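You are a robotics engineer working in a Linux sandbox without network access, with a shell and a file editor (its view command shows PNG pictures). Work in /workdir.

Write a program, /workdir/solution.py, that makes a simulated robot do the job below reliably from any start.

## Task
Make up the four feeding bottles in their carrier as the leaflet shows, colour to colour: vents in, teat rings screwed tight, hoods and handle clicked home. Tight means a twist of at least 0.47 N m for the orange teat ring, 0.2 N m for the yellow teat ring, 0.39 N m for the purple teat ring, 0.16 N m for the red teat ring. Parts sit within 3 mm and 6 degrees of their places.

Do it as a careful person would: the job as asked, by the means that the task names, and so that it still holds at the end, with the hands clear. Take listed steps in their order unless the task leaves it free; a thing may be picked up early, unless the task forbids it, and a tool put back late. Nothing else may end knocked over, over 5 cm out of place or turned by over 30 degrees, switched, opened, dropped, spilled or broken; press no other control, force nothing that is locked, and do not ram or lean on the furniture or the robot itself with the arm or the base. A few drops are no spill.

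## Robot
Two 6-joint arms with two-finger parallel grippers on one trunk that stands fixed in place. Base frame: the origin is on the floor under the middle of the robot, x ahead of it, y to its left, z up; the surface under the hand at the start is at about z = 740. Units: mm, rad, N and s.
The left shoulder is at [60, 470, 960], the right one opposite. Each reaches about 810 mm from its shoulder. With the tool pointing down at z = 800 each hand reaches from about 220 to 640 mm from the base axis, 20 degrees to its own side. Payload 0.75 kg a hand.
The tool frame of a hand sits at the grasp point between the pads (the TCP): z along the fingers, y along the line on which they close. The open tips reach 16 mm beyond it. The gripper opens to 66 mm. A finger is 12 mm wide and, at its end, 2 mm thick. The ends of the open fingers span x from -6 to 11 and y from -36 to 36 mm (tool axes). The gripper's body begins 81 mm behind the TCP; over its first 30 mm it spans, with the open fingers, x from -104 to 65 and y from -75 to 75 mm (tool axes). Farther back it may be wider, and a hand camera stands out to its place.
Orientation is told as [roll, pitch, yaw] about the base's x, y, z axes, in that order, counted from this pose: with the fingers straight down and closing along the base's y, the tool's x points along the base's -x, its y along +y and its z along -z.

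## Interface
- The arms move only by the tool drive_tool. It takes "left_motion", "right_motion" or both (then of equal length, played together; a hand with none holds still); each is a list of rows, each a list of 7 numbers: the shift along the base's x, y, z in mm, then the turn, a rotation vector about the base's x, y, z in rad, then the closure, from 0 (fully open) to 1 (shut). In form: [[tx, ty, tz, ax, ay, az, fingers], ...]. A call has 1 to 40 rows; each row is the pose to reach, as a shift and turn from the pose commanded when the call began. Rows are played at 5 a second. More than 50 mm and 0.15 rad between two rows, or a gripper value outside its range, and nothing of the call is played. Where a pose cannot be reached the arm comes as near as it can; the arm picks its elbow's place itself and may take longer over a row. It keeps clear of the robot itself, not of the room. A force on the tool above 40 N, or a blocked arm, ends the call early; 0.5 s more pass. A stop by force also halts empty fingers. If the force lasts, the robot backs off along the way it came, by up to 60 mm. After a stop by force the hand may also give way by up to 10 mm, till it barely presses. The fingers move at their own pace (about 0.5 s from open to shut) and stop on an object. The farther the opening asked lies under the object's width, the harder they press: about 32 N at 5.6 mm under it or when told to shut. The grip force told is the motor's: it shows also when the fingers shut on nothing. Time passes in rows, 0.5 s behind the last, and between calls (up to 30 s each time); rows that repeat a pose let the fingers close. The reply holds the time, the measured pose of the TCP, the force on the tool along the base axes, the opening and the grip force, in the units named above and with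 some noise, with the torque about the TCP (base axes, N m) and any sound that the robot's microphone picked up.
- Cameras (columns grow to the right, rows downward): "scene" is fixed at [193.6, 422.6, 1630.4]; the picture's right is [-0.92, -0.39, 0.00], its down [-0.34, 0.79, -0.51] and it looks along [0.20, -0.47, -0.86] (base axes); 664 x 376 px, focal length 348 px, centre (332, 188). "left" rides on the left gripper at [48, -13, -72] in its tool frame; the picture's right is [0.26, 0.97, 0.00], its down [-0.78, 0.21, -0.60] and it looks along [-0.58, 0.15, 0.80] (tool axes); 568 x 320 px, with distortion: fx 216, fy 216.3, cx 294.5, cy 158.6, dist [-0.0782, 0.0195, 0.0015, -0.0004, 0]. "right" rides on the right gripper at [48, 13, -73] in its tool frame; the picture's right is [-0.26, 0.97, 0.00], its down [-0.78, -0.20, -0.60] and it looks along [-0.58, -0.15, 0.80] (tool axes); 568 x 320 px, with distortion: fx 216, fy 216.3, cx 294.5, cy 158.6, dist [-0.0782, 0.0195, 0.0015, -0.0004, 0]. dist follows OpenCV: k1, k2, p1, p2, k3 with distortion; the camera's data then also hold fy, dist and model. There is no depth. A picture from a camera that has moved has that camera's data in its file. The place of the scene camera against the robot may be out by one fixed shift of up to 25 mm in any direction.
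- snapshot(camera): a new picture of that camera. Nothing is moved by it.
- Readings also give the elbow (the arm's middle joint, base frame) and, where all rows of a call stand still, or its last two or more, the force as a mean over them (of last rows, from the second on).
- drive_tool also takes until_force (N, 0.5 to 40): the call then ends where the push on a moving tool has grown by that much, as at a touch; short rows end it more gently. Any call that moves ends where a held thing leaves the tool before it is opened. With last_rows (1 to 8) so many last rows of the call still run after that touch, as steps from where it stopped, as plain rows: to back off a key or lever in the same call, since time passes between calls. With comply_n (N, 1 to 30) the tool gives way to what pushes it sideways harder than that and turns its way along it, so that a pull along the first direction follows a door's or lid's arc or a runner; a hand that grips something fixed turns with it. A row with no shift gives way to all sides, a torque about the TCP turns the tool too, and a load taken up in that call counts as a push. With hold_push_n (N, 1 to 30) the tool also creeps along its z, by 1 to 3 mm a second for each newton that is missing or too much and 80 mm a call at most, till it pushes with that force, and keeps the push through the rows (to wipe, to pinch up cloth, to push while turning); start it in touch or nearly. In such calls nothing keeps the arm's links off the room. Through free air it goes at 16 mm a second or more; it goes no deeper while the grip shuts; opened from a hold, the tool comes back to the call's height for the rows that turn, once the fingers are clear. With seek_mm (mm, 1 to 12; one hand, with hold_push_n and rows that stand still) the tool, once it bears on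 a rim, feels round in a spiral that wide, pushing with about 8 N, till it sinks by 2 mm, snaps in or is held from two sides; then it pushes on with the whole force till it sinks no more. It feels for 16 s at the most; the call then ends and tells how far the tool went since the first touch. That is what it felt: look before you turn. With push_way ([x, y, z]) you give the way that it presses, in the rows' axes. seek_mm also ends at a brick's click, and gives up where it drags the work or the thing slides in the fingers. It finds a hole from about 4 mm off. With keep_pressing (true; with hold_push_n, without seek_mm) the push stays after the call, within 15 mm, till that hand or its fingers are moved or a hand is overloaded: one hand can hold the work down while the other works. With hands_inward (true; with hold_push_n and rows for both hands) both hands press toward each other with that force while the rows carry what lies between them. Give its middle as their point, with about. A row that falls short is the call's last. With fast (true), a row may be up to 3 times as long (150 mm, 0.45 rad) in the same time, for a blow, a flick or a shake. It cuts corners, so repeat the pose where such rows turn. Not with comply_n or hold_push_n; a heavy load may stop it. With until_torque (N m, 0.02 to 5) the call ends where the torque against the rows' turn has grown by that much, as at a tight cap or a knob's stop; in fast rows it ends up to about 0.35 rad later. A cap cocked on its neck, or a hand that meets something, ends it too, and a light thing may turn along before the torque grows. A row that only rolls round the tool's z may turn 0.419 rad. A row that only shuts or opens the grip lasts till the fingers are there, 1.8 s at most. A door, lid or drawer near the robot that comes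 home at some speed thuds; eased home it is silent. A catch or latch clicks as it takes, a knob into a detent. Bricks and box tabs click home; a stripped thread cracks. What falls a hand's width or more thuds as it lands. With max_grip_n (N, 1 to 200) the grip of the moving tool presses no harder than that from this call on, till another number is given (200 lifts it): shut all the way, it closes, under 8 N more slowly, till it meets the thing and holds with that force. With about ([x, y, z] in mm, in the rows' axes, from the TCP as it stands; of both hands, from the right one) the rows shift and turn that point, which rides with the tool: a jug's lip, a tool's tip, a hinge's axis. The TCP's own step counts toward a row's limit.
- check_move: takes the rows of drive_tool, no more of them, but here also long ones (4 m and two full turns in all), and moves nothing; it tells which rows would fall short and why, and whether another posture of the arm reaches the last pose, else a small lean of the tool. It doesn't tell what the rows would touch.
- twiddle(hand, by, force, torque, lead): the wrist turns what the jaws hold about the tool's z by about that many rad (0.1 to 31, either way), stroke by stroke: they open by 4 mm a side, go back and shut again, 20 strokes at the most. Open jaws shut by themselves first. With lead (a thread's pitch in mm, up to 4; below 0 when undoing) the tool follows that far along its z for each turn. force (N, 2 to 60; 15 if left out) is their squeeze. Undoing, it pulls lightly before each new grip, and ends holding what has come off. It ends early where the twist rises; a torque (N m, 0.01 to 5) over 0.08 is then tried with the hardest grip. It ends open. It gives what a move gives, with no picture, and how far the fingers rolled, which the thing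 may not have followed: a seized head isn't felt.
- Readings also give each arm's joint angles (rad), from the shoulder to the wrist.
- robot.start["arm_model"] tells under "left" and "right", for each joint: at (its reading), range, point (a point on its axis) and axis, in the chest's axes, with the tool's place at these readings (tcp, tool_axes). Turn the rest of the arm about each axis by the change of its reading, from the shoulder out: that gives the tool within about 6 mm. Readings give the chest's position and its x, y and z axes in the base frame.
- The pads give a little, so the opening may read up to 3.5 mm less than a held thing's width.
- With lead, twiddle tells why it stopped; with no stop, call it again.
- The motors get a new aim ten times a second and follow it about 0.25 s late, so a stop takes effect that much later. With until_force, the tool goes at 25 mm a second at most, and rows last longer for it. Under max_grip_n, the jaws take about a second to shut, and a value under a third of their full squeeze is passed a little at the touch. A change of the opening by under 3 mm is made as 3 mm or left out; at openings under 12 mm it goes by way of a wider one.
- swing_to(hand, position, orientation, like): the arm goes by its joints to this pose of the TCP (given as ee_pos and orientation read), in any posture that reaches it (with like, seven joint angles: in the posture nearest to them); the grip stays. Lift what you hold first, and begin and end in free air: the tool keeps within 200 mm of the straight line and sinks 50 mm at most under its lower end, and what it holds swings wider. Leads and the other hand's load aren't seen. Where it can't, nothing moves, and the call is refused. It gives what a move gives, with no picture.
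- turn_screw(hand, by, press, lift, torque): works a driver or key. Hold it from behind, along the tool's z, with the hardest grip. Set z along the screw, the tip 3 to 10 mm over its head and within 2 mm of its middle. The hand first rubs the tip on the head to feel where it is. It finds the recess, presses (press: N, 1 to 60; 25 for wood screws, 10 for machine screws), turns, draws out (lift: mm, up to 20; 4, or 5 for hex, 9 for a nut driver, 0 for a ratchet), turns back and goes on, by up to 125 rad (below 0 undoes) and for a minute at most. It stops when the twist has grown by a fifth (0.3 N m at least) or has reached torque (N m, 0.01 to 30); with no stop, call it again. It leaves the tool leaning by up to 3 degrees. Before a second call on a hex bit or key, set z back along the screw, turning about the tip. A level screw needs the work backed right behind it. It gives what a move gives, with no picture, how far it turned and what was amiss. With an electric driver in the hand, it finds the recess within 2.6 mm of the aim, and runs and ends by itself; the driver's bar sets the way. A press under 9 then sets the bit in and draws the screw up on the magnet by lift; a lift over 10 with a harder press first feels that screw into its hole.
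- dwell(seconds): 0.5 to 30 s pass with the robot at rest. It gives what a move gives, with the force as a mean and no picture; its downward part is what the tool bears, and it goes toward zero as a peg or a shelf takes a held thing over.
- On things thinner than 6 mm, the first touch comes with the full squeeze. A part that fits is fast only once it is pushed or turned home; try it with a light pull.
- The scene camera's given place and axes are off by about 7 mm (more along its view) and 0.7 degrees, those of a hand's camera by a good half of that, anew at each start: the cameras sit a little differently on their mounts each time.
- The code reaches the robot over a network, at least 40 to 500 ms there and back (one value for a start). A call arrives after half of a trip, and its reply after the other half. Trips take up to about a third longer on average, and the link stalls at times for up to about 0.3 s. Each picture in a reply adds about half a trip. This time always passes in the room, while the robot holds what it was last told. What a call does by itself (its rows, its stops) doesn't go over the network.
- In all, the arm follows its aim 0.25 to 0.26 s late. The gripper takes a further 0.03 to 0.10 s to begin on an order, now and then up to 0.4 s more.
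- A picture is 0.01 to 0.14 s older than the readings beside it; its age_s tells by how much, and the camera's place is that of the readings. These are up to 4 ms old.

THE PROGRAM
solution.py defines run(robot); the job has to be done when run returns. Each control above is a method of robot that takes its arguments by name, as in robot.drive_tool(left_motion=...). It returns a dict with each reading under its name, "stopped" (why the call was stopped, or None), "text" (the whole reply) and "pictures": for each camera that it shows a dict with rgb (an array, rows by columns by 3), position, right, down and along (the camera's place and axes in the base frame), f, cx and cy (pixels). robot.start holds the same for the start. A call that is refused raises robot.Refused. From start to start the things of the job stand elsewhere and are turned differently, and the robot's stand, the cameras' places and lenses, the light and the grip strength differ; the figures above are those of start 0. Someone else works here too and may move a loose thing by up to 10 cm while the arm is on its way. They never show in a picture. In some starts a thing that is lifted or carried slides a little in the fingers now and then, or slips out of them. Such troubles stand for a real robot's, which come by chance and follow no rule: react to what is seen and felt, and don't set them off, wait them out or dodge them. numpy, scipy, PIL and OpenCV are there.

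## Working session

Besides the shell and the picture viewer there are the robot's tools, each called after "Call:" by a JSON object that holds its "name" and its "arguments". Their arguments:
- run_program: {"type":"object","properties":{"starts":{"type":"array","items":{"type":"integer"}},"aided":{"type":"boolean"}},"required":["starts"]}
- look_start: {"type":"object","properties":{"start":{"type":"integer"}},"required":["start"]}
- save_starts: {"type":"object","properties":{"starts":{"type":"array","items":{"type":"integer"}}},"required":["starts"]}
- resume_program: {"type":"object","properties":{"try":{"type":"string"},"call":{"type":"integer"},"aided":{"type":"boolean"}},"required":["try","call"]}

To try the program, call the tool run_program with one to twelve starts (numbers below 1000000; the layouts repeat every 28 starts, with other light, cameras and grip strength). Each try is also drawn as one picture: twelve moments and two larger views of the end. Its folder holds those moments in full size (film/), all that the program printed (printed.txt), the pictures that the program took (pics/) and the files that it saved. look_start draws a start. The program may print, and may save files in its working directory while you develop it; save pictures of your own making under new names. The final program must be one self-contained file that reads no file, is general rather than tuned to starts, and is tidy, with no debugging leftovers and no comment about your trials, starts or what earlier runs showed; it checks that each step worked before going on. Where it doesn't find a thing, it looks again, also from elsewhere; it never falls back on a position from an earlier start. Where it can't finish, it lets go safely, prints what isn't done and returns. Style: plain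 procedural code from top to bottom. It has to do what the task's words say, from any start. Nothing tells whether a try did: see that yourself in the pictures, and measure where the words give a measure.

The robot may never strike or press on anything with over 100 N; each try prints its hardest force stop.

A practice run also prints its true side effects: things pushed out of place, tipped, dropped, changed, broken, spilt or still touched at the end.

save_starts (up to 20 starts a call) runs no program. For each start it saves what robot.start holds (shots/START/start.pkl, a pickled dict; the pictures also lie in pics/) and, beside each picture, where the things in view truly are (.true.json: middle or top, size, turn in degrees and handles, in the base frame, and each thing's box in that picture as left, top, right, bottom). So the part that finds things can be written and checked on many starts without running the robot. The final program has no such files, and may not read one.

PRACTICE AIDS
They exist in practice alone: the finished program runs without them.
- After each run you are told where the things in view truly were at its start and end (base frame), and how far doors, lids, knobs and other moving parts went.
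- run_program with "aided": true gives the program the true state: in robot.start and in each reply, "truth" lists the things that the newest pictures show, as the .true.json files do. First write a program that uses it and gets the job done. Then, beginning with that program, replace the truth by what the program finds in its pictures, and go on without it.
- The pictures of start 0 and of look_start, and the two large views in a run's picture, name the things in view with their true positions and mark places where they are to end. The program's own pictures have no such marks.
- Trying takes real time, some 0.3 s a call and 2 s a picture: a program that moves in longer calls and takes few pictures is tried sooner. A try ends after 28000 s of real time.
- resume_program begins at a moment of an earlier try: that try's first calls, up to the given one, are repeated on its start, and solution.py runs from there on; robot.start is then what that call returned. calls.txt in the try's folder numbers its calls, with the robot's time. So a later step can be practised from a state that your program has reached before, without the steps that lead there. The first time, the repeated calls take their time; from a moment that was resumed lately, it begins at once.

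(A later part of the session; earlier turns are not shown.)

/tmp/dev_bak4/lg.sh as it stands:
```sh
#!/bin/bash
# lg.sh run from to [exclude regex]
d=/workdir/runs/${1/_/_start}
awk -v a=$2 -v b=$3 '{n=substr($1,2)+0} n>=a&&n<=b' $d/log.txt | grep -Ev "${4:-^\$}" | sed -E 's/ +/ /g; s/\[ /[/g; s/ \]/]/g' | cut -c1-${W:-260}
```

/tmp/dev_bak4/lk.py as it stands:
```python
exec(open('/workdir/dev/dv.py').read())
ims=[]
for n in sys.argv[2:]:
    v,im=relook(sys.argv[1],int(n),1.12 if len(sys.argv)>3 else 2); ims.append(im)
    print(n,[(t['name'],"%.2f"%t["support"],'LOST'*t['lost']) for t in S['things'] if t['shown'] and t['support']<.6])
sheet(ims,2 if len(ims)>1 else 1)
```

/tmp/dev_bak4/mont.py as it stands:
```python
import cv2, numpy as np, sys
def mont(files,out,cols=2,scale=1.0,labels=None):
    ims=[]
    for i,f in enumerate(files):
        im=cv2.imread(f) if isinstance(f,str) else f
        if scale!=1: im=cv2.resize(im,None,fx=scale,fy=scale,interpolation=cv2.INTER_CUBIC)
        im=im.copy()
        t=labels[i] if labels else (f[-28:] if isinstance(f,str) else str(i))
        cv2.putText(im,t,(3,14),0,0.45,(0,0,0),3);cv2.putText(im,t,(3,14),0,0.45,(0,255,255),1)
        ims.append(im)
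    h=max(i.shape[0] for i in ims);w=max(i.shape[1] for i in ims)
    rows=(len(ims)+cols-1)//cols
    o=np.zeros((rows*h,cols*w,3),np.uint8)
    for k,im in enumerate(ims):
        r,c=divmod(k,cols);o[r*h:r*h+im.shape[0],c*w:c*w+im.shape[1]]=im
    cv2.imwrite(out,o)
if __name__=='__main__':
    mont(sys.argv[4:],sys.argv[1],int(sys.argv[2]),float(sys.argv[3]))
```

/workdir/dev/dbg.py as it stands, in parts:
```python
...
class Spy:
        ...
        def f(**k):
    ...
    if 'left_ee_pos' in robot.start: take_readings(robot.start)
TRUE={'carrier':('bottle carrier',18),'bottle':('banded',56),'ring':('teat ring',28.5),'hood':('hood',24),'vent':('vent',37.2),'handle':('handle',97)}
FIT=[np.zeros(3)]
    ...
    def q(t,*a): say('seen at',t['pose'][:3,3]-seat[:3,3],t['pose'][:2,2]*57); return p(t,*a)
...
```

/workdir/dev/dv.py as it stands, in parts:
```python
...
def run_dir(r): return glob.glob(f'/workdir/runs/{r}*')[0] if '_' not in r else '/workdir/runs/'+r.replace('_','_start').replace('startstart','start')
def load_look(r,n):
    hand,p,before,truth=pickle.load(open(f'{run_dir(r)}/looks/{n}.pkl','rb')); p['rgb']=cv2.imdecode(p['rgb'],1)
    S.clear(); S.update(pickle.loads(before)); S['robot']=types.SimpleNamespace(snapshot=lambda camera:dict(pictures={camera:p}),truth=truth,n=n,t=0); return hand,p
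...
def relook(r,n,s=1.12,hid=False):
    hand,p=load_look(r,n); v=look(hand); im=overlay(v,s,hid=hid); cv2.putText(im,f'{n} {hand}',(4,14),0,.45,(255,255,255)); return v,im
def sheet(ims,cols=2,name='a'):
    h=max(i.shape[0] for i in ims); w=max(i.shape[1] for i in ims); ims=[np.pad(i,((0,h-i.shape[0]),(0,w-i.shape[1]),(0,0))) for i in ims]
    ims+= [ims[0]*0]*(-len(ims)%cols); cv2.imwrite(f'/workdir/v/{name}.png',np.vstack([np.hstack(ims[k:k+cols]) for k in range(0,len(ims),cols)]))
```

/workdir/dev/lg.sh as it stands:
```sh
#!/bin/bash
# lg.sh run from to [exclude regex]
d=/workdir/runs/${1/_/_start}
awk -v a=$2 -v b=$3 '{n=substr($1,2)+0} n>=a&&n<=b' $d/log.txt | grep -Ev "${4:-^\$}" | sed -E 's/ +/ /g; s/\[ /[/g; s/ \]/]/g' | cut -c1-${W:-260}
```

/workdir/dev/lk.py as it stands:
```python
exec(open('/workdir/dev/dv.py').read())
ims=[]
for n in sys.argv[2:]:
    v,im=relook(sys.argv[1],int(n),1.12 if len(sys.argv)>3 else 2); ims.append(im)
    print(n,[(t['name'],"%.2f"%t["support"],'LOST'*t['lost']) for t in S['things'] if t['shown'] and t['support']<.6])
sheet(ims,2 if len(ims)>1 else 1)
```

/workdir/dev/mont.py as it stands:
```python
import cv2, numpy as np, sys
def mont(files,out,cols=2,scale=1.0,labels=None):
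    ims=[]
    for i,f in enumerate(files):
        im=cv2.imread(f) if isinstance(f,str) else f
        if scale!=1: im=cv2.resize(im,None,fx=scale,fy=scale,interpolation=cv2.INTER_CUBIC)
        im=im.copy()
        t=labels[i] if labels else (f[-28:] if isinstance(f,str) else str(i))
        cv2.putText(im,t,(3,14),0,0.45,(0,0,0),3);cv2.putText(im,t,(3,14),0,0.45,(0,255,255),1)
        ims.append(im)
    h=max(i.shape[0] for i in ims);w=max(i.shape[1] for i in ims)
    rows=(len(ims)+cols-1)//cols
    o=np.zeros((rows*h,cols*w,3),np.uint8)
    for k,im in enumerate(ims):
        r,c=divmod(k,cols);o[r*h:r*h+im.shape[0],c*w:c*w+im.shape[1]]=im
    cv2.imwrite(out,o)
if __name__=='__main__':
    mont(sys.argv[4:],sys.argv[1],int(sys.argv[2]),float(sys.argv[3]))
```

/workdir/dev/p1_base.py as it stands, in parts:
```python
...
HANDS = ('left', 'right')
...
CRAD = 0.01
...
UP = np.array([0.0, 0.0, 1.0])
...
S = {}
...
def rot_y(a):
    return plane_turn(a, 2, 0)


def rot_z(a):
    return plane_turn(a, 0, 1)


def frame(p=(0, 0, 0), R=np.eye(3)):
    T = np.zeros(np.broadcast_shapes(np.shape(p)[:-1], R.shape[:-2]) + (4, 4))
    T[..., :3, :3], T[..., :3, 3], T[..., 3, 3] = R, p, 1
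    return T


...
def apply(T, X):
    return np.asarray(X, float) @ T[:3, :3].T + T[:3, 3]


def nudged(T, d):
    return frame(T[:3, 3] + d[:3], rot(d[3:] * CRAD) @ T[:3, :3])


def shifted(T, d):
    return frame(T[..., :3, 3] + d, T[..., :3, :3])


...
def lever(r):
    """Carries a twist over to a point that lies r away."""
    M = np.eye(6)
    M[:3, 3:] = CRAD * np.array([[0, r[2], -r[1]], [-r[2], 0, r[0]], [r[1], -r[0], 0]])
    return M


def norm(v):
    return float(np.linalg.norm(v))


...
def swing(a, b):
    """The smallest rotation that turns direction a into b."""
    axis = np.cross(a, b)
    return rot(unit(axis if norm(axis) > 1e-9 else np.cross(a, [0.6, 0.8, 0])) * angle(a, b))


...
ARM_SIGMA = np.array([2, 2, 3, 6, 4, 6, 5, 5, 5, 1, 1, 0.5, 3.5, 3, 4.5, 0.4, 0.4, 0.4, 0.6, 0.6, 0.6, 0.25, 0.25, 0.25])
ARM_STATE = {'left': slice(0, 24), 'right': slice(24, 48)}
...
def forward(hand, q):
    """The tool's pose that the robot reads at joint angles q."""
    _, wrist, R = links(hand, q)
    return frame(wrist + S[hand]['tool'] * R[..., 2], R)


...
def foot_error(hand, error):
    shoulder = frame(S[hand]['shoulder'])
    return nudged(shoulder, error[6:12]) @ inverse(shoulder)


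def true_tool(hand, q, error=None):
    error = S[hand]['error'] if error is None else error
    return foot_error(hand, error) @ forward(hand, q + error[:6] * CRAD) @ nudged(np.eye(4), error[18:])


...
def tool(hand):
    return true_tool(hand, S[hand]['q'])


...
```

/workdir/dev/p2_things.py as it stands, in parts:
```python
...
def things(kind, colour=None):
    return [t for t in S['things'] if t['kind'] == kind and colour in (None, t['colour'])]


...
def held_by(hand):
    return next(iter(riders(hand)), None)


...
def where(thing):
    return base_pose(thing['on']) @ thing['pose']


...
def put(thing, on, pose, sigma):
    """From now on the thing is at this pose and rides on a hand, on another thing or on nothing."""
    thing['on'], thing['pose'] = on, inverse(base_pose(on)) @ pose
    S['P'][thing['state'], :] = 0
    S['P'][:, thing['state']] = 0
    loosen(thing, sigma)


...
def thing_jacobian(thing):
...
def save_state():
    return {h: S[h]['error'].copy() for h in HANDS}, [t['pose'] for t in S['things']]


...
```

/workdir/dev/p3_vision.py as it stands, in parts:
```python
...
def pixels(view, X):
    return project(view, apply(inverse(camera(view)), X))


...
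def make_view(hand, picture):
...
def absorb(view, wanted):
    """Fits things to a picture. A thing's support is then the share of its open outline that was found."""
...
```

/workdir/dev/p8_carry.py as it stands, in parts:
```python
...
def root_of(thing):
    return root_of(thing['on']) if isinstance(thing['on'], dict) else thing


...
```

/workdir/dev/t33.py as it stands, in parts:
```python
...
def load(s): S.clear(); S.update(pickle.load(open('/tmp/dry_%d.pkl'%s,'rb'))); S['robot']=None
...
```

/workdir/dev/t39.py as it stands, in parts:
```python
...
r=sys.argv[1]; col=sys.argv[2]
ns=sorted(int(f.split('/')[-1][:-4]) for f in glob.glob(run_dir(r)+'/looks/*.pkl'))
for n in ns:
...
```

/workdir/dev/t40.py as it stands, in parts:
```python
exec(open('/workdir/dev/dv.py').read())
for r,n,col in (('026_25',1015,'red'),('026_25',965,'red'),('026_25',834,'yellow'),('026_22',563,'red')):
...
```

```bash
cd /workdir; W=170 dev/lg.sh 026_22 955 1010 'put_down|swing|lean'; echo; W=170 dev/lg.sh 026_25 1218 1278 'put_down|swing|lean' | head -60
```

```text
[955 1308] look l 0.2s ok14 
[955 1308] seen at [-0.8 -1.1 0.] [-0.1 1.1]
[955 1308] click_handle handle
[955 1308] grip h162 tilt 90 flip 0
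[955 1308] pick right handle 21 0
[959 1317] look r 0.2s ok5 
[962 1320] settle [3.5 -0.8 0.4] -> [-1.1 1.2 -0.4 0.5 0.4 0.2] 2
[963 1320] look r 0.1s ok3 
[966 1324] settle [2. -1.8 -1.4] -> [1.5 -0.9 -1.2 0. -0.2 0.] 2
[967 1325] shut r 12.6 32.6
[969 1326] look r 0.5s ok1 Ha*1
[969 1326] place right None [438.6 -236.3 752.]
[973 1334] look r 0.2s ok3 
[975 1337] settle [2.2 -3. -10.8] -> [0. -0.4 1.2 0. 0.1 -0.1] 2
[976 1338] lower 24 [0.8 -0. 2.5] [1.8 2.4 7.] True
[977 1340] lower -0 [7.3 2.5 23.3] [-3.2 -5.1 21.7] False
[979 1341] look r 0.1s ok1 
[981 1343] settle [2.9 -3.5 -5.1] -> [1.2 -0.4 1.9 0. -0.2 0.2] 2
[982 1344] lower 24 [1.1 -0.5 -0.3] [-0.8 1. 3.9] True
[983 1346] lower -0 [4.8 2.9 23.3] [-7.1 -7.6 22.1] False
[985 1347] look r 0.1s ok1 
[988 1351] lower 24 [0.1 0. 2.] [1.1 0.8 1.] True
[989 1352] lower -0 [4.6 4.3 22.9] [-2.5 -3.1 20.2] False
[990 1354] place FAILED
[990 1354] place right None [438.6 -236.3 752.]
[992 1355] look r 0.2s ok2 
[994 1358] settle [-1.3 0.5 -6.5] -> [4.1 0.7 3.6 0.9 -0.9 -0.1] 2
[995 1359] lower 24 [3. 1.2 2.9] [-3.4 -3.9 1.2] True
[996 1360] lower -0 [5.6 3.5 23.3] [-5.4 -5.9 20.8] False
[998 1362] look r 0.1s ok1 
[1000 1364] settle [2. -4.7 -2.] -> [1.4 0.7 -0.3 -0.1 -0.2 0.7] 2
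[1001 1365] lower 24 [1.5 2.6 4.3] [-1.8 -2. 1.5] True
[1002 1367] lower -0 [3.9 4.3 23.6] [-5.8 -5.7 20.6] False
[1004 1368] look r 0.2s ok1 
[1007 1372] lower 24 [-2. -1.1 -0.4] [2.5 2.8 4.2] True
[1008 1373] lower -0 [3.4 5.3 23.2] [-7.3 -8.1 20.] False
[1009 1374] place FAILED
[1009 1374] place right None [438.6 -236.3 752.]

[1219 1808] settle [-2.1 -1.1 -0.] -> [-2.5 -0.9 -2.7 0.6 0.2 -1.] 3
[1220 1808] look r 0.4s ok10 pB*6(1,-1,2|-1)
[1221 1808] look l 0.2s ok5 pB*5(1,-1,2|0)
[1224 1813] settle [-2.7 -1.1 -2.] -> [-0.5 0.6 -3.2 0.4 -0.3 -0.2] 3
[1225 1815] lower 21 [-0.1 0.7 1.6] [-1.8 2. 2.1] True
[1226 1816] lower -0 [-0.1 0.3 3.1] [-3.1 3. 4.4] True
[1227 1818] settle [0.1 -0.3 -3.1] -> [-0.5 0.7 -3.2 0.7 0.7 0.2] 1
[1229 1820] confirm purple bottle [-45. -45. 6.] left
[1230 1820] look l 0.2s ok5 pH2(-2,2,1|0) pR4(0,1,-2|0) yR0 yB0
[1231 1820] look r 0.3s ok10 
[1231 1820] seen at [-0.3 0.6 0.5] [-0.1 -0.2]
[1231 1820] click_hood orange hood
[1231 1820] grip h14 tilt 30 flip 0
[1231 1820] pick right orange hood 5 58
[1233 1828] look r 0.9s ok1 oH!0(79,-13,0|0)
[1234 1830] pick FAILED
[1234 1830] search fn [429.1 -406.2 743.9]
[1236 1835] look r 0.2s ok5 
[1236 1835] grip h14 tilt 30 flip 1
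[1236 1835] pick right orange hood 6 37
[1238 1839] look r 0.1s ok2 
[1242 1843] look r 0.1s ok2 
[1245 1848] shut r 41.2 32.1
[1247 1850] look r 0.2s ok1 oH*5(1,-1,-2|0)
[1247 1850] place right orange ring [0. 0. 14.]
[1252 1862] look l 0.2s ok11 pR7(0,-2,-2|0) oH*3(-1,-2,1|0)
[1253 1862] look r 0.2s ok5 rH4 oH*5(-1,-1,0|0) yB0
[1257 1869] lower 34 [-1.6 -1.2 -2.4] [-2.1 -2.7 -0.3] True
[1258 1870] lower 4 [0.4 0.1 3.4] [-0.2 0.1 3.4] True
[1259 1872] settle [-0.4 -0.1 -3.4] -> [0.3 1.3 2.4 0.1 0.1 0.3] 1
[1262 1877] !! drive heard: snap
[1265 1882] confirm orange hood [0. 0. 14.] right
[1266 1882] look r 0.4s ok8 pH!0 oH8(-1,-1,3|1)
[1267 1882] look l 0.2s ok12 
[1267 1882] seen at [0.7 0.5 1.9] [-0.5 -0.2]
[1267 1882] click_hood yellow hood
[1267 1882] grip h14 tilt 20 flip 0
[1267 1882] pick right yellow hood 3 17
[1269 1891] look r 0.2s ok11 oH6(-1,-1,2|1)
[1272 1894] look r 0.3s ok10 oH0(-1,-1,2|1)
[1276 1900] shut r 40.7 32.6
[1278 1901] look r 0.4s ok9 yH*5(1,-5,1|14) oH0(-1,-1,2|1)
[1278 1901] place right yellow ring [0. 0. 14.]
[1278 1901] place FAILED
[1278 1901] place right yellow ring [0. 0. 14.]
[1278 1901] place FAILED
[1278 1901] place right yellow ring [0. 0. 14.]
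[1278 1901] place FAILED
[1278 1901] place right yellow ring [0. 0. 14.]
[1278 1901] place FAILED
[1278 1901] place right yellow ring [0. 0. 14.]
[1278 1901] place FAILED
[1278 1901] click_hood FAILED
[1278 1901] click_hood yellow hood
[1278 1901] place right yellow ring [0. 0. 14.]
[1278 1901] place FAILED
[1278 1901] place right yellow ring [0. 0. 14.]
[1278 1901] place FAILED
[1278 1901] place right yellow ring [0. 0. 14.]
[1278 1901] place FAILED
```

```bash
cd /workdir/dev; cat > lk2.py <<'E'
exec(open('/workdir/dev/dv.py').read())
# lk2.py run:n:kind:colour ... crops round a thing
ims=[]
for a in sys.argv[1:]:
    r,n,kind,col=(a.split(':')+[''])[:4]
    v,im=relook(r,int(n),3)
    t=[t for t in things(kind,col or None)]; t=max(t,key=lambda t:t['on'] in HANDS)
    c=pixels(v,apply(where(t),[(0,0,t['bulk'][-1,2]/2)]))[0]*3
    im=np.pad(im,((400,400),(400,400),(0,0))); x,y=np.int32(np.clip(c,0,(1704,960)))+400
    im=im[y-190:y+190,x-210:x+210].copy(); cv2.putText(im,a+' %.2f'%t['support'],(4,14),0,.5,(255,255,255)); ims.append(im)
sheet(ims,3)
E
python3 lk2.py 026_0:1019:hood:orange 026_0:1021:hood:orange 026_0:1022:hood:orange 026_0:1027:hood:orange 026_25:1278:hood:yellow 026_25:1253:hood:orange 026_0:885:hood:red 026_0:896:hood:red 026_0:895:hood:red
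```

```text
(no output)
```

View /workdir/v/a.png

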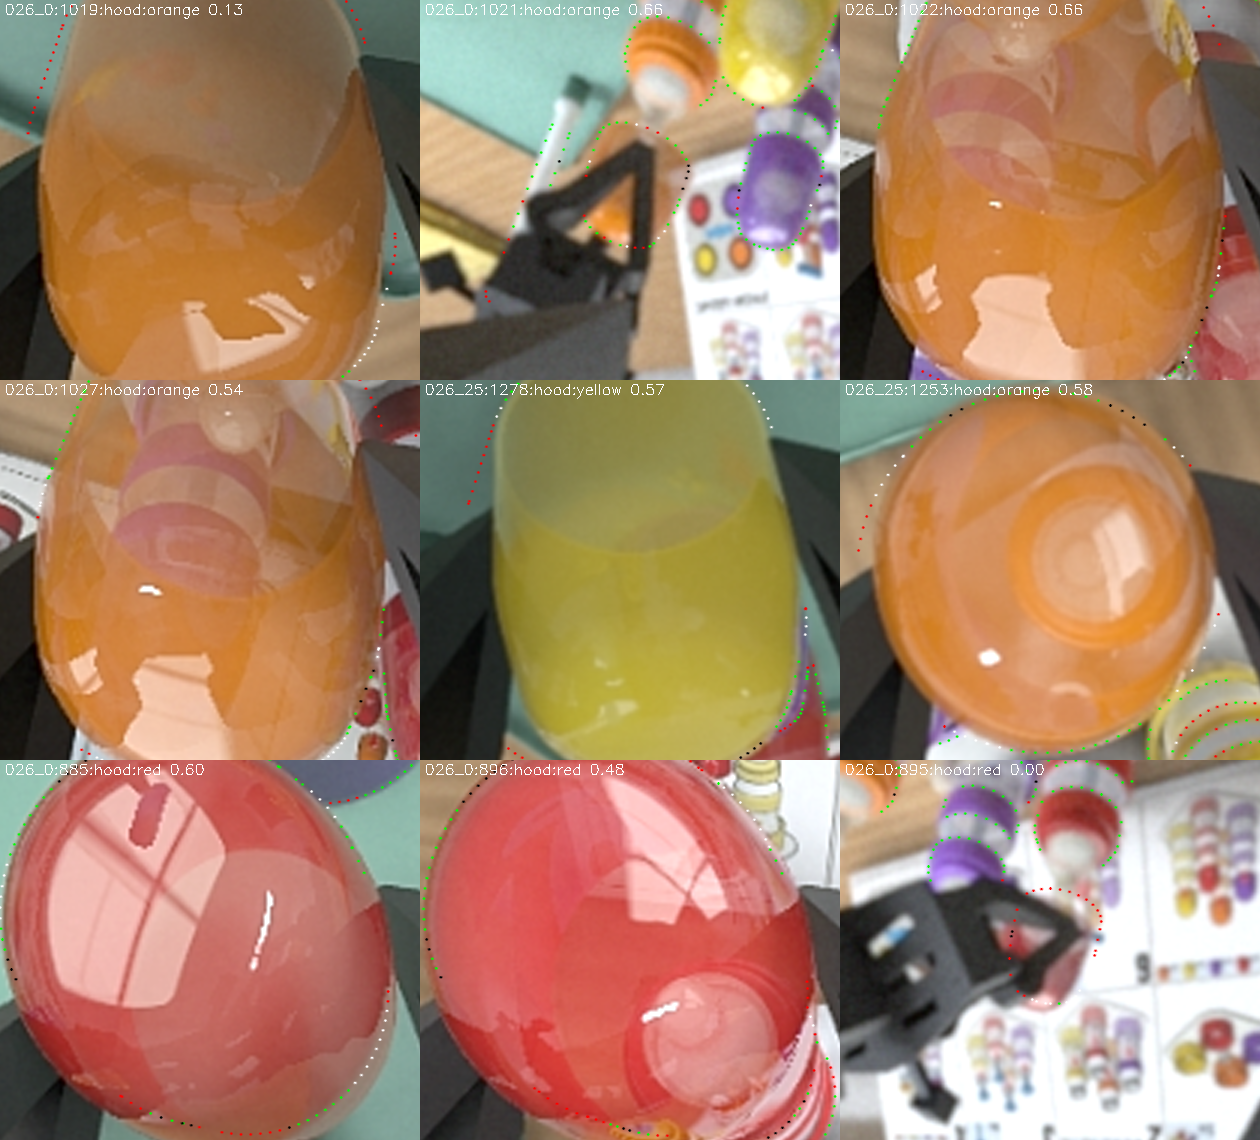

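```bash
cd /workdir; W=170 dev/lg.sh 026_0 228 276 'put_down|swing|lean' | head -40; W=170 dev/lg.sh 026_25 24 40 'put_down|swing|lean'; W=170 dev/lg.sh 026_22 238 276 'put_down|swing|lean|settle' | head -30; cd dev;  python3 lk.py 026_25 30
```

```text
[229 314] confirm vent [0. 0. 41.5] left
[230 314] look l 0.4s ok8 
[231 314] look r 0.3s ok10 V8(2,2,-1|-2)
[231 314] seen at [0.2 0.5 -0.4] [-0.1 -0.6]
[231 314] fit_vent yellow bottle
[231 314] search fn [441.2 228.2 744.]
[231 314] grip h73 tilt 70 flip 0
[231 314] pick left vent 13 70
[233 319] look l 0.2s ok1 V9(0,1,-2|2)
[236 323] settle [-1.6 -1. 2.2] -> [-1.2 -0.2 1.4 0.4 0.3 -0.1] 2
[237 323] look l 0.2s ok1 V8(0,0,-5|0)
[240 327] settle [-2.6 -0.1 -1.4] -> [-1.9 0. -1.6 0.2 0.8 0.] 2
[241 328] shut l 31.0 31.7
[243 330] look l 0.4s ok1 V*9(1,0,-5|1)
[243 330] place left yellow bottle [0. 0. 41.5]
[247 338] look r 0.3s ok9 V*0(5,-1,2|0)
[248 338] look l 0.3s ok4 V*8(8,-2,3|1)
[251 343] settle [-3. 2. -7.5] -> [0.7 1.4 -0.3 0.2 0.1 0.4] 3
[252 343] look r 0.3s ok9 V*0(8,-3,3|-2)
[253 343] look l 0.2s ok3 V*7(8,-3,4|-1)
[257 349] lower 61 [-0.7 0.6 1.3] [1. 0.1 2.2] True
[258 351] lower 9 [0.5 -2. 5.9] [-1.6 3.3 4.] False
[260 353] look r 0.3s ok9 V*0(8,-3,3|-2)
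[261 353] look l 0.2s ok3 V*7(9,-2,5|-1) V9(2,0,-1|0)
[264 358] settle [0.2 -0.7 -4.8] -> [0.8 0.9 -0.4 -0.2 0.2 0.2] 3
[265 359] lower 61 [0.1 0.6 -1.7] [-0.4 -1.2 2.3] True
[266 362] lower 9 [2.5 -0.9 5.8] [-3.1 4.3 4.8] False
[268 364] look r 0.2s ok9 V*0(8,-3,3|-3)
[269 364] look l 0.2s ok3 V*7(7,-2,4|-2) V9(3,0,-1|0)
[272 368] settle [-0.5 -0.9 -1.7] -> [-0.8 -1.2 1. -0.7 0.1 -0.1] 3
[273 370] lower 61 [0.5 -0.2 -1.5] [0.5 -0.8 1.6] True
[274 372] lower 9 [0.1 -0.8 6.5] [1.1 0.2 7.2] False
[275 374] place FAILED
[275 374] place left yellow bottle [0. 0. 41.5]
[24 39] look l 0.2s ok12 
[24 39] seat_bottle yellow bottle
[24 39] grip h106 tilt 40 flip 0
[24 39] pick left yellow bottle 9 15
[26 44] look l 0.1s ok3 
[29 48] settle [-0.5 -0.6 -0.6] -> [-1.1 1.3 0.2 0.4 -0.1 0.1] 2
[30 48] look l 0.3s ok2 yB!0
[31 50] pick FAILED
[31 50] search fn [502.3 338.9 744.2]
[33 54] look l 0.2s ok8 
[33 54] grip h106 tilt 40 flip 0
[33 54] pick left yellow bottle 9 52
[35 59] look l 0.1s ok5 yB9(0,2,1|0)
[38 62] look l 0.1s ok5 yB8(0,2,1|0)
[239 290] shut l 32.2 32.9
[241 291] look l 0.2s ok1 V*5(0,2,-1|4)
[241 291] place left purple bottle [0. 0. 41.5]
[245 299] look r 0.3s ok10 V*0(1,-2,3|-5)
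[246 299] look l 0.2s ok3 V*5(6,-3,3|-4)
[250 303] look r 0.3s ok10 V*0(5,-3,3|-5)
[251 303] look l 0.2s ok3 V*7(6,-3,3|-5)
[255 308] lower 61 [-1.9 -2.1 -0.2] [0.8 -0.6 1.6] True
[256 310] lower 9 [0.9 -1.9 5.1] [-2.7 0.6 5.] False
[258 312] look r 0.3s ok10 V*0(6,-2,3|-5)
[259 312] look l 0.2s ok3 V*8(7,-2,3|-4)
[263 317] lower 61 [0.5 -0.2 0.2] [0.4 -0.7 2.1] True
[264 319] lower 9 [2.3 -1.1 4.8] [-2.2 1.8 3.8] False
[266 321] look r 0.3s ok10 V*0(7,-3,3|-3)
[267 321] look l 0.2s ok3 V*8(8,-2,3|-2)
[271 326] lower 61 [-0.5 0.8 1.] [-2.1 2.5 2.4] True
[272 328] lower 9 [1.4 -0.2 5.2] [-2.9 0.9 4.9] False
[273 330] place FAILED
[273 330] place left purple bottle [0. 0. 41.5]
[275 332] look r 0.3s ok10 V*0(7,-3,3|-3)
[276 332] look l 0.2s ok3 V*8(7,-2,3|-3)
30 [('yellow bottle', '0.00', 'LOST')]
```

View /workdir/v/a.png

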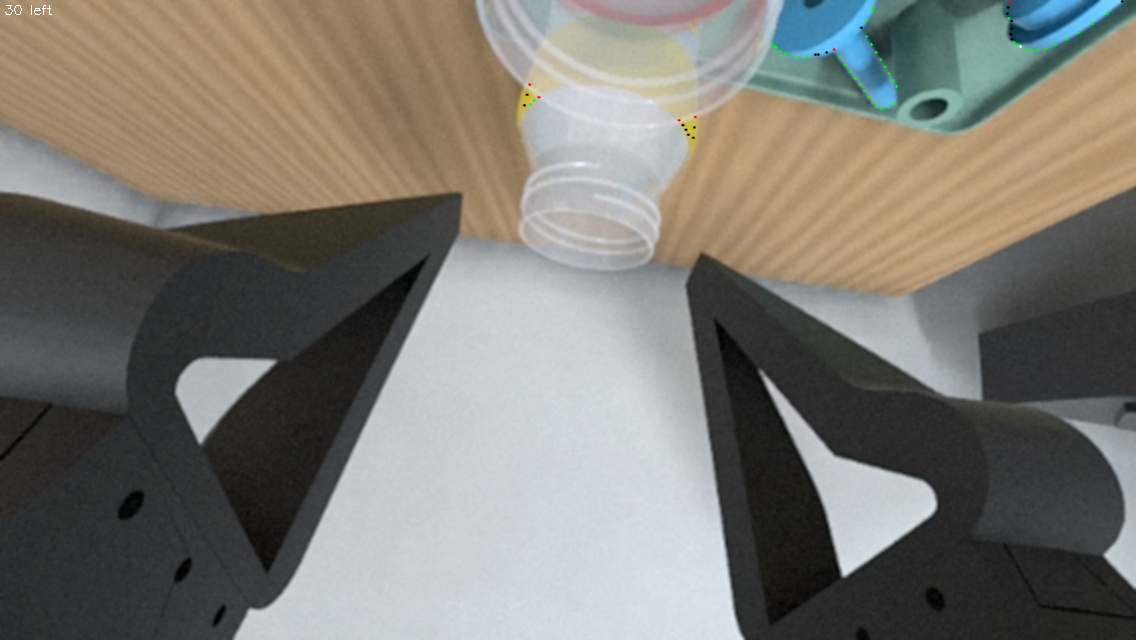

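```bash
cd /workdir/dev; cat > t41.py <<'E'
exec(open('/workdir/dev/dv.py').read())
for r,n in (('026_0',252),('026_22',250),('026_25',249),('026_16',274),('026_16',270),('026_3',208),('026_25',221)):
    load_look(r,n); v=held_by('left'); J=lever(where(v)[:3,:3]@(UP*37))@thing_jacobian(v); C=J@S['P']@J.T
    print(r,n,'q',S['left']['q'],'sig',np.sqrt(np.diag(C)),'err',S['left']['error'][:6],'sd',np.sqrt(np.diag(S['P']))[:6], 'toolz',tool('left')[:3,2],'toolx',tool('left')[:3,0])
E
python3 t41.py
```

```text
026_0 252 q [ 1.05  0.57  1.6   1.39 -0.63 -1.16] sig [3.44 4.1  0.51 0.76 1.81 3.7 ] err [ 1.19  1.21 -0.22 -2.99 -3.74  3.  ] sd [0.77 0.35 0.19 0.1  0.09 0.15] toolz [ 0.88 -0.33 -0.34] toolx [-0.27  0.23 -0.93]
026_22 250 q [ 0.66  0.35  2.21  0.02 -0.85 -0.01] sig [3.54 4.15 0.54 0.84 1.37 0.87] err [-1.43  1.13  0.19  6.09 -0.63 -1.74] sd [0.76 0.27 0.19 0.08 0.13 0.15] toolz [ 0.83 -0.55 -0.14] toolx [-0.12  0.07 -0.99]
026_25 249 q [ 0.98  0.4   2.12  0.02 -0.74 -0.1 ] sig [2.84 2.98 0.53 1.15 1.   0.83] err [-0.62 -0.23 -1.38  4.28 -2.14  4.54] sd [0.72 0.27 0.19 0.07 0.11 0.14] toolz [ 0.59 -0.79 -0.18] toolx [-0.11  0.14 -0.98]
026_16 274 q [ 0.81  0.52  1.84 -0.05 -0.59  0.04] sig [2.   1.59 0.63 0.77 0.81 0.78] err [ 0.38  0.23 -0.51 -1.61 -0.92  2.51] sd [0.66 0.36 0.24 0.11 0.16 0.16] toolz [ 0.64 -0.74 -0.19] toolx [-0.13  0.13 -0.98]
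026_16 270 q [ 0.82  0.51  1.86 -0.05 -0.64  0.03] sig [1.98 1.55 0.69 0.97 0.9  0.78] err [ 0.37  0.25 -0.59 -1.62 -0.85  2.51] sd [0.66 0.36 0.25 0.11 0.17 0.17] toolz [ 0.64 -0.75 -0.15] toolx [-0.1   0.12 -0.99]
026_3 208 q [0.64 0.47 1.44 0.67 0.78 2.07] sig [2.84 3.11 0.59 0.97 0.53 0.81] err [ 2.44  0.71 -0.13 -7.21 -0.04  6.06] sd [0.71 0.34 0.24 0.09 0.16 0.19] toolz [ 0.13 -0.6  -0.79] toolx [ 0.18 -0.77  0.62]
026_25 221 q [0.67 0.59 1.25 0.56 0.91 2.02] sig [2.8  3.23 0.57 1.23 0.56 0.82] err [-0.61 -0.19 -1.37  4.25 -2.17  4.63] sd [0.72 0.27 0.19 0.07 0.11 0.15] toolz [ 0.08 -0.63 -0.77] toolx [ 0.09 -0.77  0.63]
```

```bash
cd /workdir/dev; nproc; cat > t42.py <<'E'
exec(open('/workdir/dev/dv.py').read())
TRUE={'carrier':('bottle carrier',18),'bottle':('banded',56),'ring':('teat ring',28.5),'hood':('hood',24),'vent':('vent',37.2),'handle':('handle',97)}
out=[]
for r in sys.argv[2:]:
  ns=sorted(int(f.split('/')[-1][:-4]) for f in glob.glob(run_dir(r)+'/looks/*.pkl'))
  hand,p=load_look(r,ns[-1]); mounts={h:S[h]['error'][12:18].copy() for h in HANDS}; prev={}
  for n in ns:
    hand,p=load_look(r,n)
    if 'desk' not in S: 
        if not S['things']: continue
    q0=S[hand]['q']
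    if hand in prev and norm(prev[hand]-q0)<0.05: continue
    prev[hand]=q0
    S[hand]['error'][12:18]=mounts[hand]
    view=make_view(hand,p); truth=S['robot'].truth
    poses={id(t):where(t) for t in S['things']}; wanted=[]; S['P'][:]=0; new={}; D=[]
    for t in S['things']:
        if t['kind'] not in TRUE or root_of(t)['on'] in HANDS or t['lost']: continue
        key,h=TRUE[t['kind']]; T=poses[id(t)]; c=apply(T,(0,0,h))
        cand=[u for u in truth if key in u['name'] and (t['colour'] is None or t['colour'] in u['name'])]
        if not cand: continue
        u=min(cand,key=lambda u:norm(c-u['centre']))
        if u['tilt']>0 or norm(c-u['centre'])>25 or T[2,2]<.99: continue
        R=swing(T[:3,2],UP)@T[:3,:3]; z=T[2,3] if abs(c[2]-u['centre'][2])<1.0 else u['centre'][2]-h
        new[id(t)]=frame((*u['centre'][:2],z),R); wanted.append(t); D.append(new[id(t)][:3,3]-T[:3,3])
    if len(wanted)<2: continue
    D=np.median(D,0)
    for t in S['things']:
        if id(t) in new: put(t,None,new[id(t)],np.array([.35,.35,.4,.2,.2,1.5 if t['kind'] in('carrier','handle') else 0]))
        elif root_of(t)['on'] not in HANDS: put(t,None,shifted(poses[id(t)],D),np.zeros(6))
    S[hand]['error'][6:9]+=D
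    sl=slice(ARM_STATE[hand].start+18,ARM_STATE[hand].stop); prior=np.array([6,6,6,2.,2,2])**2
    for it in range(2):
        P0=S['P'].copy(); sv=save_state(); S['P'][sl,sl]=np.diag(prior*(1 if it==0 else .5)); absorb(view,wanted); Pp=S['P'][sl,sl].copy(); S['P']=P0
        for t,ps in zip(S['things'],sv[1]): t['pose']=ps
    k=sum(t['support']>.55 for t in wanted)
    if k<2: continue
    H=np.linalg.inv(Pp)-np.diag(1/(prior*.5))
    held=held_by(hand)
    out.append(dict(r=r,n=n,hand=hand,q=view['q'],T=true_tool(hand,view['q']),H=H,k=k,lag=S[hand]['lag'].copy(),held=held['kind'] if held else None,arm={a:b for a,b in S[hand].items() if a!='rays'}))
  print(r,len(out),flush=True)
pickle.dump(out,open(sys.argv[1],'wb'))
E
(python3 t42.py /tmp/c1.pkl 026_0 026_22 026_3 > /tmp/c1.txt 2>&1 &  python3 t42.py /tmp/c2.pkl 026_5 026_25 026_16 > /tmp/c2.txt 2>&1; wait); cat /tmp/c1.txt /tmp/c2.txt
```

```text
2
026_0 144
026_22 296
026_3 335
026_5 143
026_25 293
026_16 335
```

```bash
cd /workdir/dev; cat > t43.py <<'E'
exec(open('/workdir/dev/dv.py').read())
from scipy.optimize import least_squares
data=pickle.load(open('/tmp/c1.pkl','rb'))+pickle.load(open('/tmp/c2.pkl','rb'))
groups={}
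for d in data: groups.setdefault((d['r'],d['hand']),[]).append(d)
def fk(h,q,L):
    arm=S[h]; q=np.moveaxis(q,-1,0); turn=rot_z(arm['sign']*q[0]); fo=turn@rot_y(q[1]+q[2])
    el=arm['shoulder']+(arm['upper']+L[0])*(turn@rot_y(q[1]+arm['bend']))[...,2]
    R=fo@rot_z(arm['sign']*q[3])@rot_y(q[4])@rot_z(arm['sign']*q[5])
    return frame(el+(arm['fore']+L[1])*fo[...,2]+(arm['tool']+L[2])*R[...,2],R)
def feats(h,q):
    up,fo=np.sin(q[:,1]+S[h]['bend']),np.sin(q[:,1]+q[:,2]); z=(rot_z(-S[h]['sign']*q[:,0])@forward(h,q)[:,:3,2:3])[...,0]; out,side=z[:,0],z[:,1]
    # gravity torque of the hand about the wrist axes
    R=forward(h,q)[:,:3,:3]; Rf=rot_z(S[h]['sign']*q[:,0])@rot_y(q[:,1]+q[:,2]); R3=Rf@rot_z(S[h]['sign']*q[:,3])
    tq=np.cross(R[:,:,2],-UP); tx=np.cross(R[:,:,0],-UP)
    return dict(up=up,fo=fo,out=out,t3=(tq*Rf[:,:,2]).sum(1)*S[h]['sign'],t4=(tq*R3[:,:,1]).sum(1),x5=(tx*R[:,:,2]).sum(1)*S[h]['sign'],x4=(tx*R3[:,:,1]).sum(1))
TERMS={'flex':[(1,'up'),(1,'fo'),(1,'out'),(2,'fo'),(2,'out'),(3,'t3'),(4,'t4'),(5,'x5')],
 'scale':[(j,'q%d'%j) for j in range(6)],'lag':[(j,'l%d'%j) for j in range(6)],'sin':[(j,f+'%d'%j) for j in range(6) for f in 'sc'],
 'sgn':[(3,'g3'),(4,'g4'),(5,'g5')]}
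def fit(key,sets,lens=False,show=False):
    D=groups[key]; h=key[1]; S[h]=D[-1]['arm']; q=np.array([d['q'] for d in D]); T=np.array([d['T'] for d in D]); F=feats(h,q); lag=np.array([d['lag'] for d in D])
    for j in range(6): F['q%d'%j]=q[:,j]-q[:,j].mean(); F['l%d'%j]=np.sign(lag[:,j])*(np.abs(lag[:,j])>.002); F['s%d'%j]=np.sin(q[:,j]); F['c%d'%j]=np.cos(q[:,j])
    F['g3']=np.tanh(F['t3']*10); F['g4']=np.tanh(F['t4']*10); F['g5']=np.tanh(F['x5']*10)
    terms=[t for s in sets for t in TERMS[s]]
    W=[]
    for d in D:
        w,V=np.linalg.eigh(d['H']); C=V@np.diag(1/np.maximum(w,1e-3))@V.T+np.diag([.4,.4,.4,.15,.15,.15])**2; W.append(np.linalg.cholesky(np.linalg.inv(C)).T)
    W=np.array(W); sig=np.r_[ARM_SIGMA[:12]*1.5,[1.]*3,[.3]*3,np.ones(3)*(6 if lens else 1e-3),np.ones(len(terms))*3]
    def res(x):
        qq=q+x[:6]*CRAD
        for (j,f),c in zip(terms,x[21:]): qq[:,j]+=c*CRAD*F[f]
        M=foot_error(h,x[:12])@fk(h,qq,x[18:21])@nudged(np.eye(4),x[12:18]); E=np.linalg.inv(M)@T
        return np.c_[E[:,:3,3],Rotation.from_matrix(E[:,:3,:3]).as_rotvec()/CRAD]
    f=lambda x:np.r_[(W@res(x)[...,None]).ravel(),x/sig]
    s=least_squares(f,np.zeros(len(sig)),loss='soft_l1'); r=(W@res(s.x)[...,None])[...,0]
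    if show: return s.x,res(s.x),r,q,D
    return s.cost/len(D),s.x[18:]
if __name__=='__main__':
  keys=[k for k in groups if len(groups[k])>30]
  print([(k,len(groups[k])) for k in keys])
  for sets,lens in (((),0),((),1),(('flex',),0),(('scale',),0),(('lag',),0),(('sin',),0),(('sgn',),0),(('flex',),1)):
    R=[fit(k,sets,lens) for k in keys]; print(sets,lens,np.array([r[0] for r in R]))
    if sets or lens: X=np.array([r[1] for r in R]); X=X if lens else X[:,3:]; print('   mean',X.mean(0),'\n   sd  ',X.std(0))
E
python3 t43.py
```

```text
[(('026_0', 'right'), 73), (('026_0', 'left'), 71), (('026_22', 'right'), 63), (('026_22', 'left'), 89), (('026_3', 'left'), 33), (('026_5', 'right'), 58), (('026_5', 'left'), 85), (('026_25', 'right'), 62), (('026_25', 'left'), 88), (('026_16', 'left'), 31)]
() 0 [1.85 2.47 2.05 1.7  1.23 2.09 2.01 1.65 1.84 1.16]
() 1 [1.83 2.44 2.01 1.69 1.21 2.05 2.01 1.64 1.82 1.14]
   mean [-0.01  0.24 -0.45] 
   sd   [0.38 0.3  0.44]
('flex',) 0 [1.71 2.36 1.96 1.63 1.21 1.82 1.95 1.49 1.79 1.11]
   mean [ 0.05 -0.42  0.1   0.45  0.02  0.13 -0.1   0.18] 
   sd   [0.11 0.62 0.25 0.66 0.35 0.29 0.26 1.07]
('scale',) 0 [1.79 2.39 1.98 1.65 1.16 1.98 1.95 1.58 1.79 1.08]
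   mean [-0.08  0.01  0.09 -0.1   0.12 -0.04] 
   sd   [0.13 0.16 0.05 0.16 0.08 0.06]
('lag',) 0 [1.81 2.44 2.03 1.69 1.22 2.07 2.01 1.61 1.84 1.11]
   mean [-0.    0.   -0.01 -0.01 -0.   -0.02] 
   sd   [0.01 0.01 0.01 0.02 0.02 0.04]
('sin',) 0 [1.77 2.32 1.95 1.61 1.13 1.93 1.93 1.54 1.77 1.04]
   mean [-0.18 -0.07  0.04 -0.    0.07 -0.09 -0.12 -0.23  0.09 -0.07 -0.06 -0.01] 
   sd   [0.39 0.29 0.16 0.3  0.28 0.05 0.19 0.57 0.28 0.22 0.08 0.08]
('sgn',) 0 [1.8  2.43 2.04 1.68 1.21 2.03 2.   1.63 1.82 1.14]
   mean [ 0.03 -0.02  0.  ] 
   sd   [0.07 0.06 0.15]
('flex',) 1 [1.69 2.3  1.87 1.62 1.16 1.79 1.95 1.48 1.76 1.09]
   mean [ 0.07  0.32 -0.01  0.07 -0.44  0.11  0.55  0.02  0.16 -0.08  0.29] 
   sd   [0.33 0.97 1.02 0.15 0.63 0.27 0.69 0.38 0.31 0.29 1.1 ]
```

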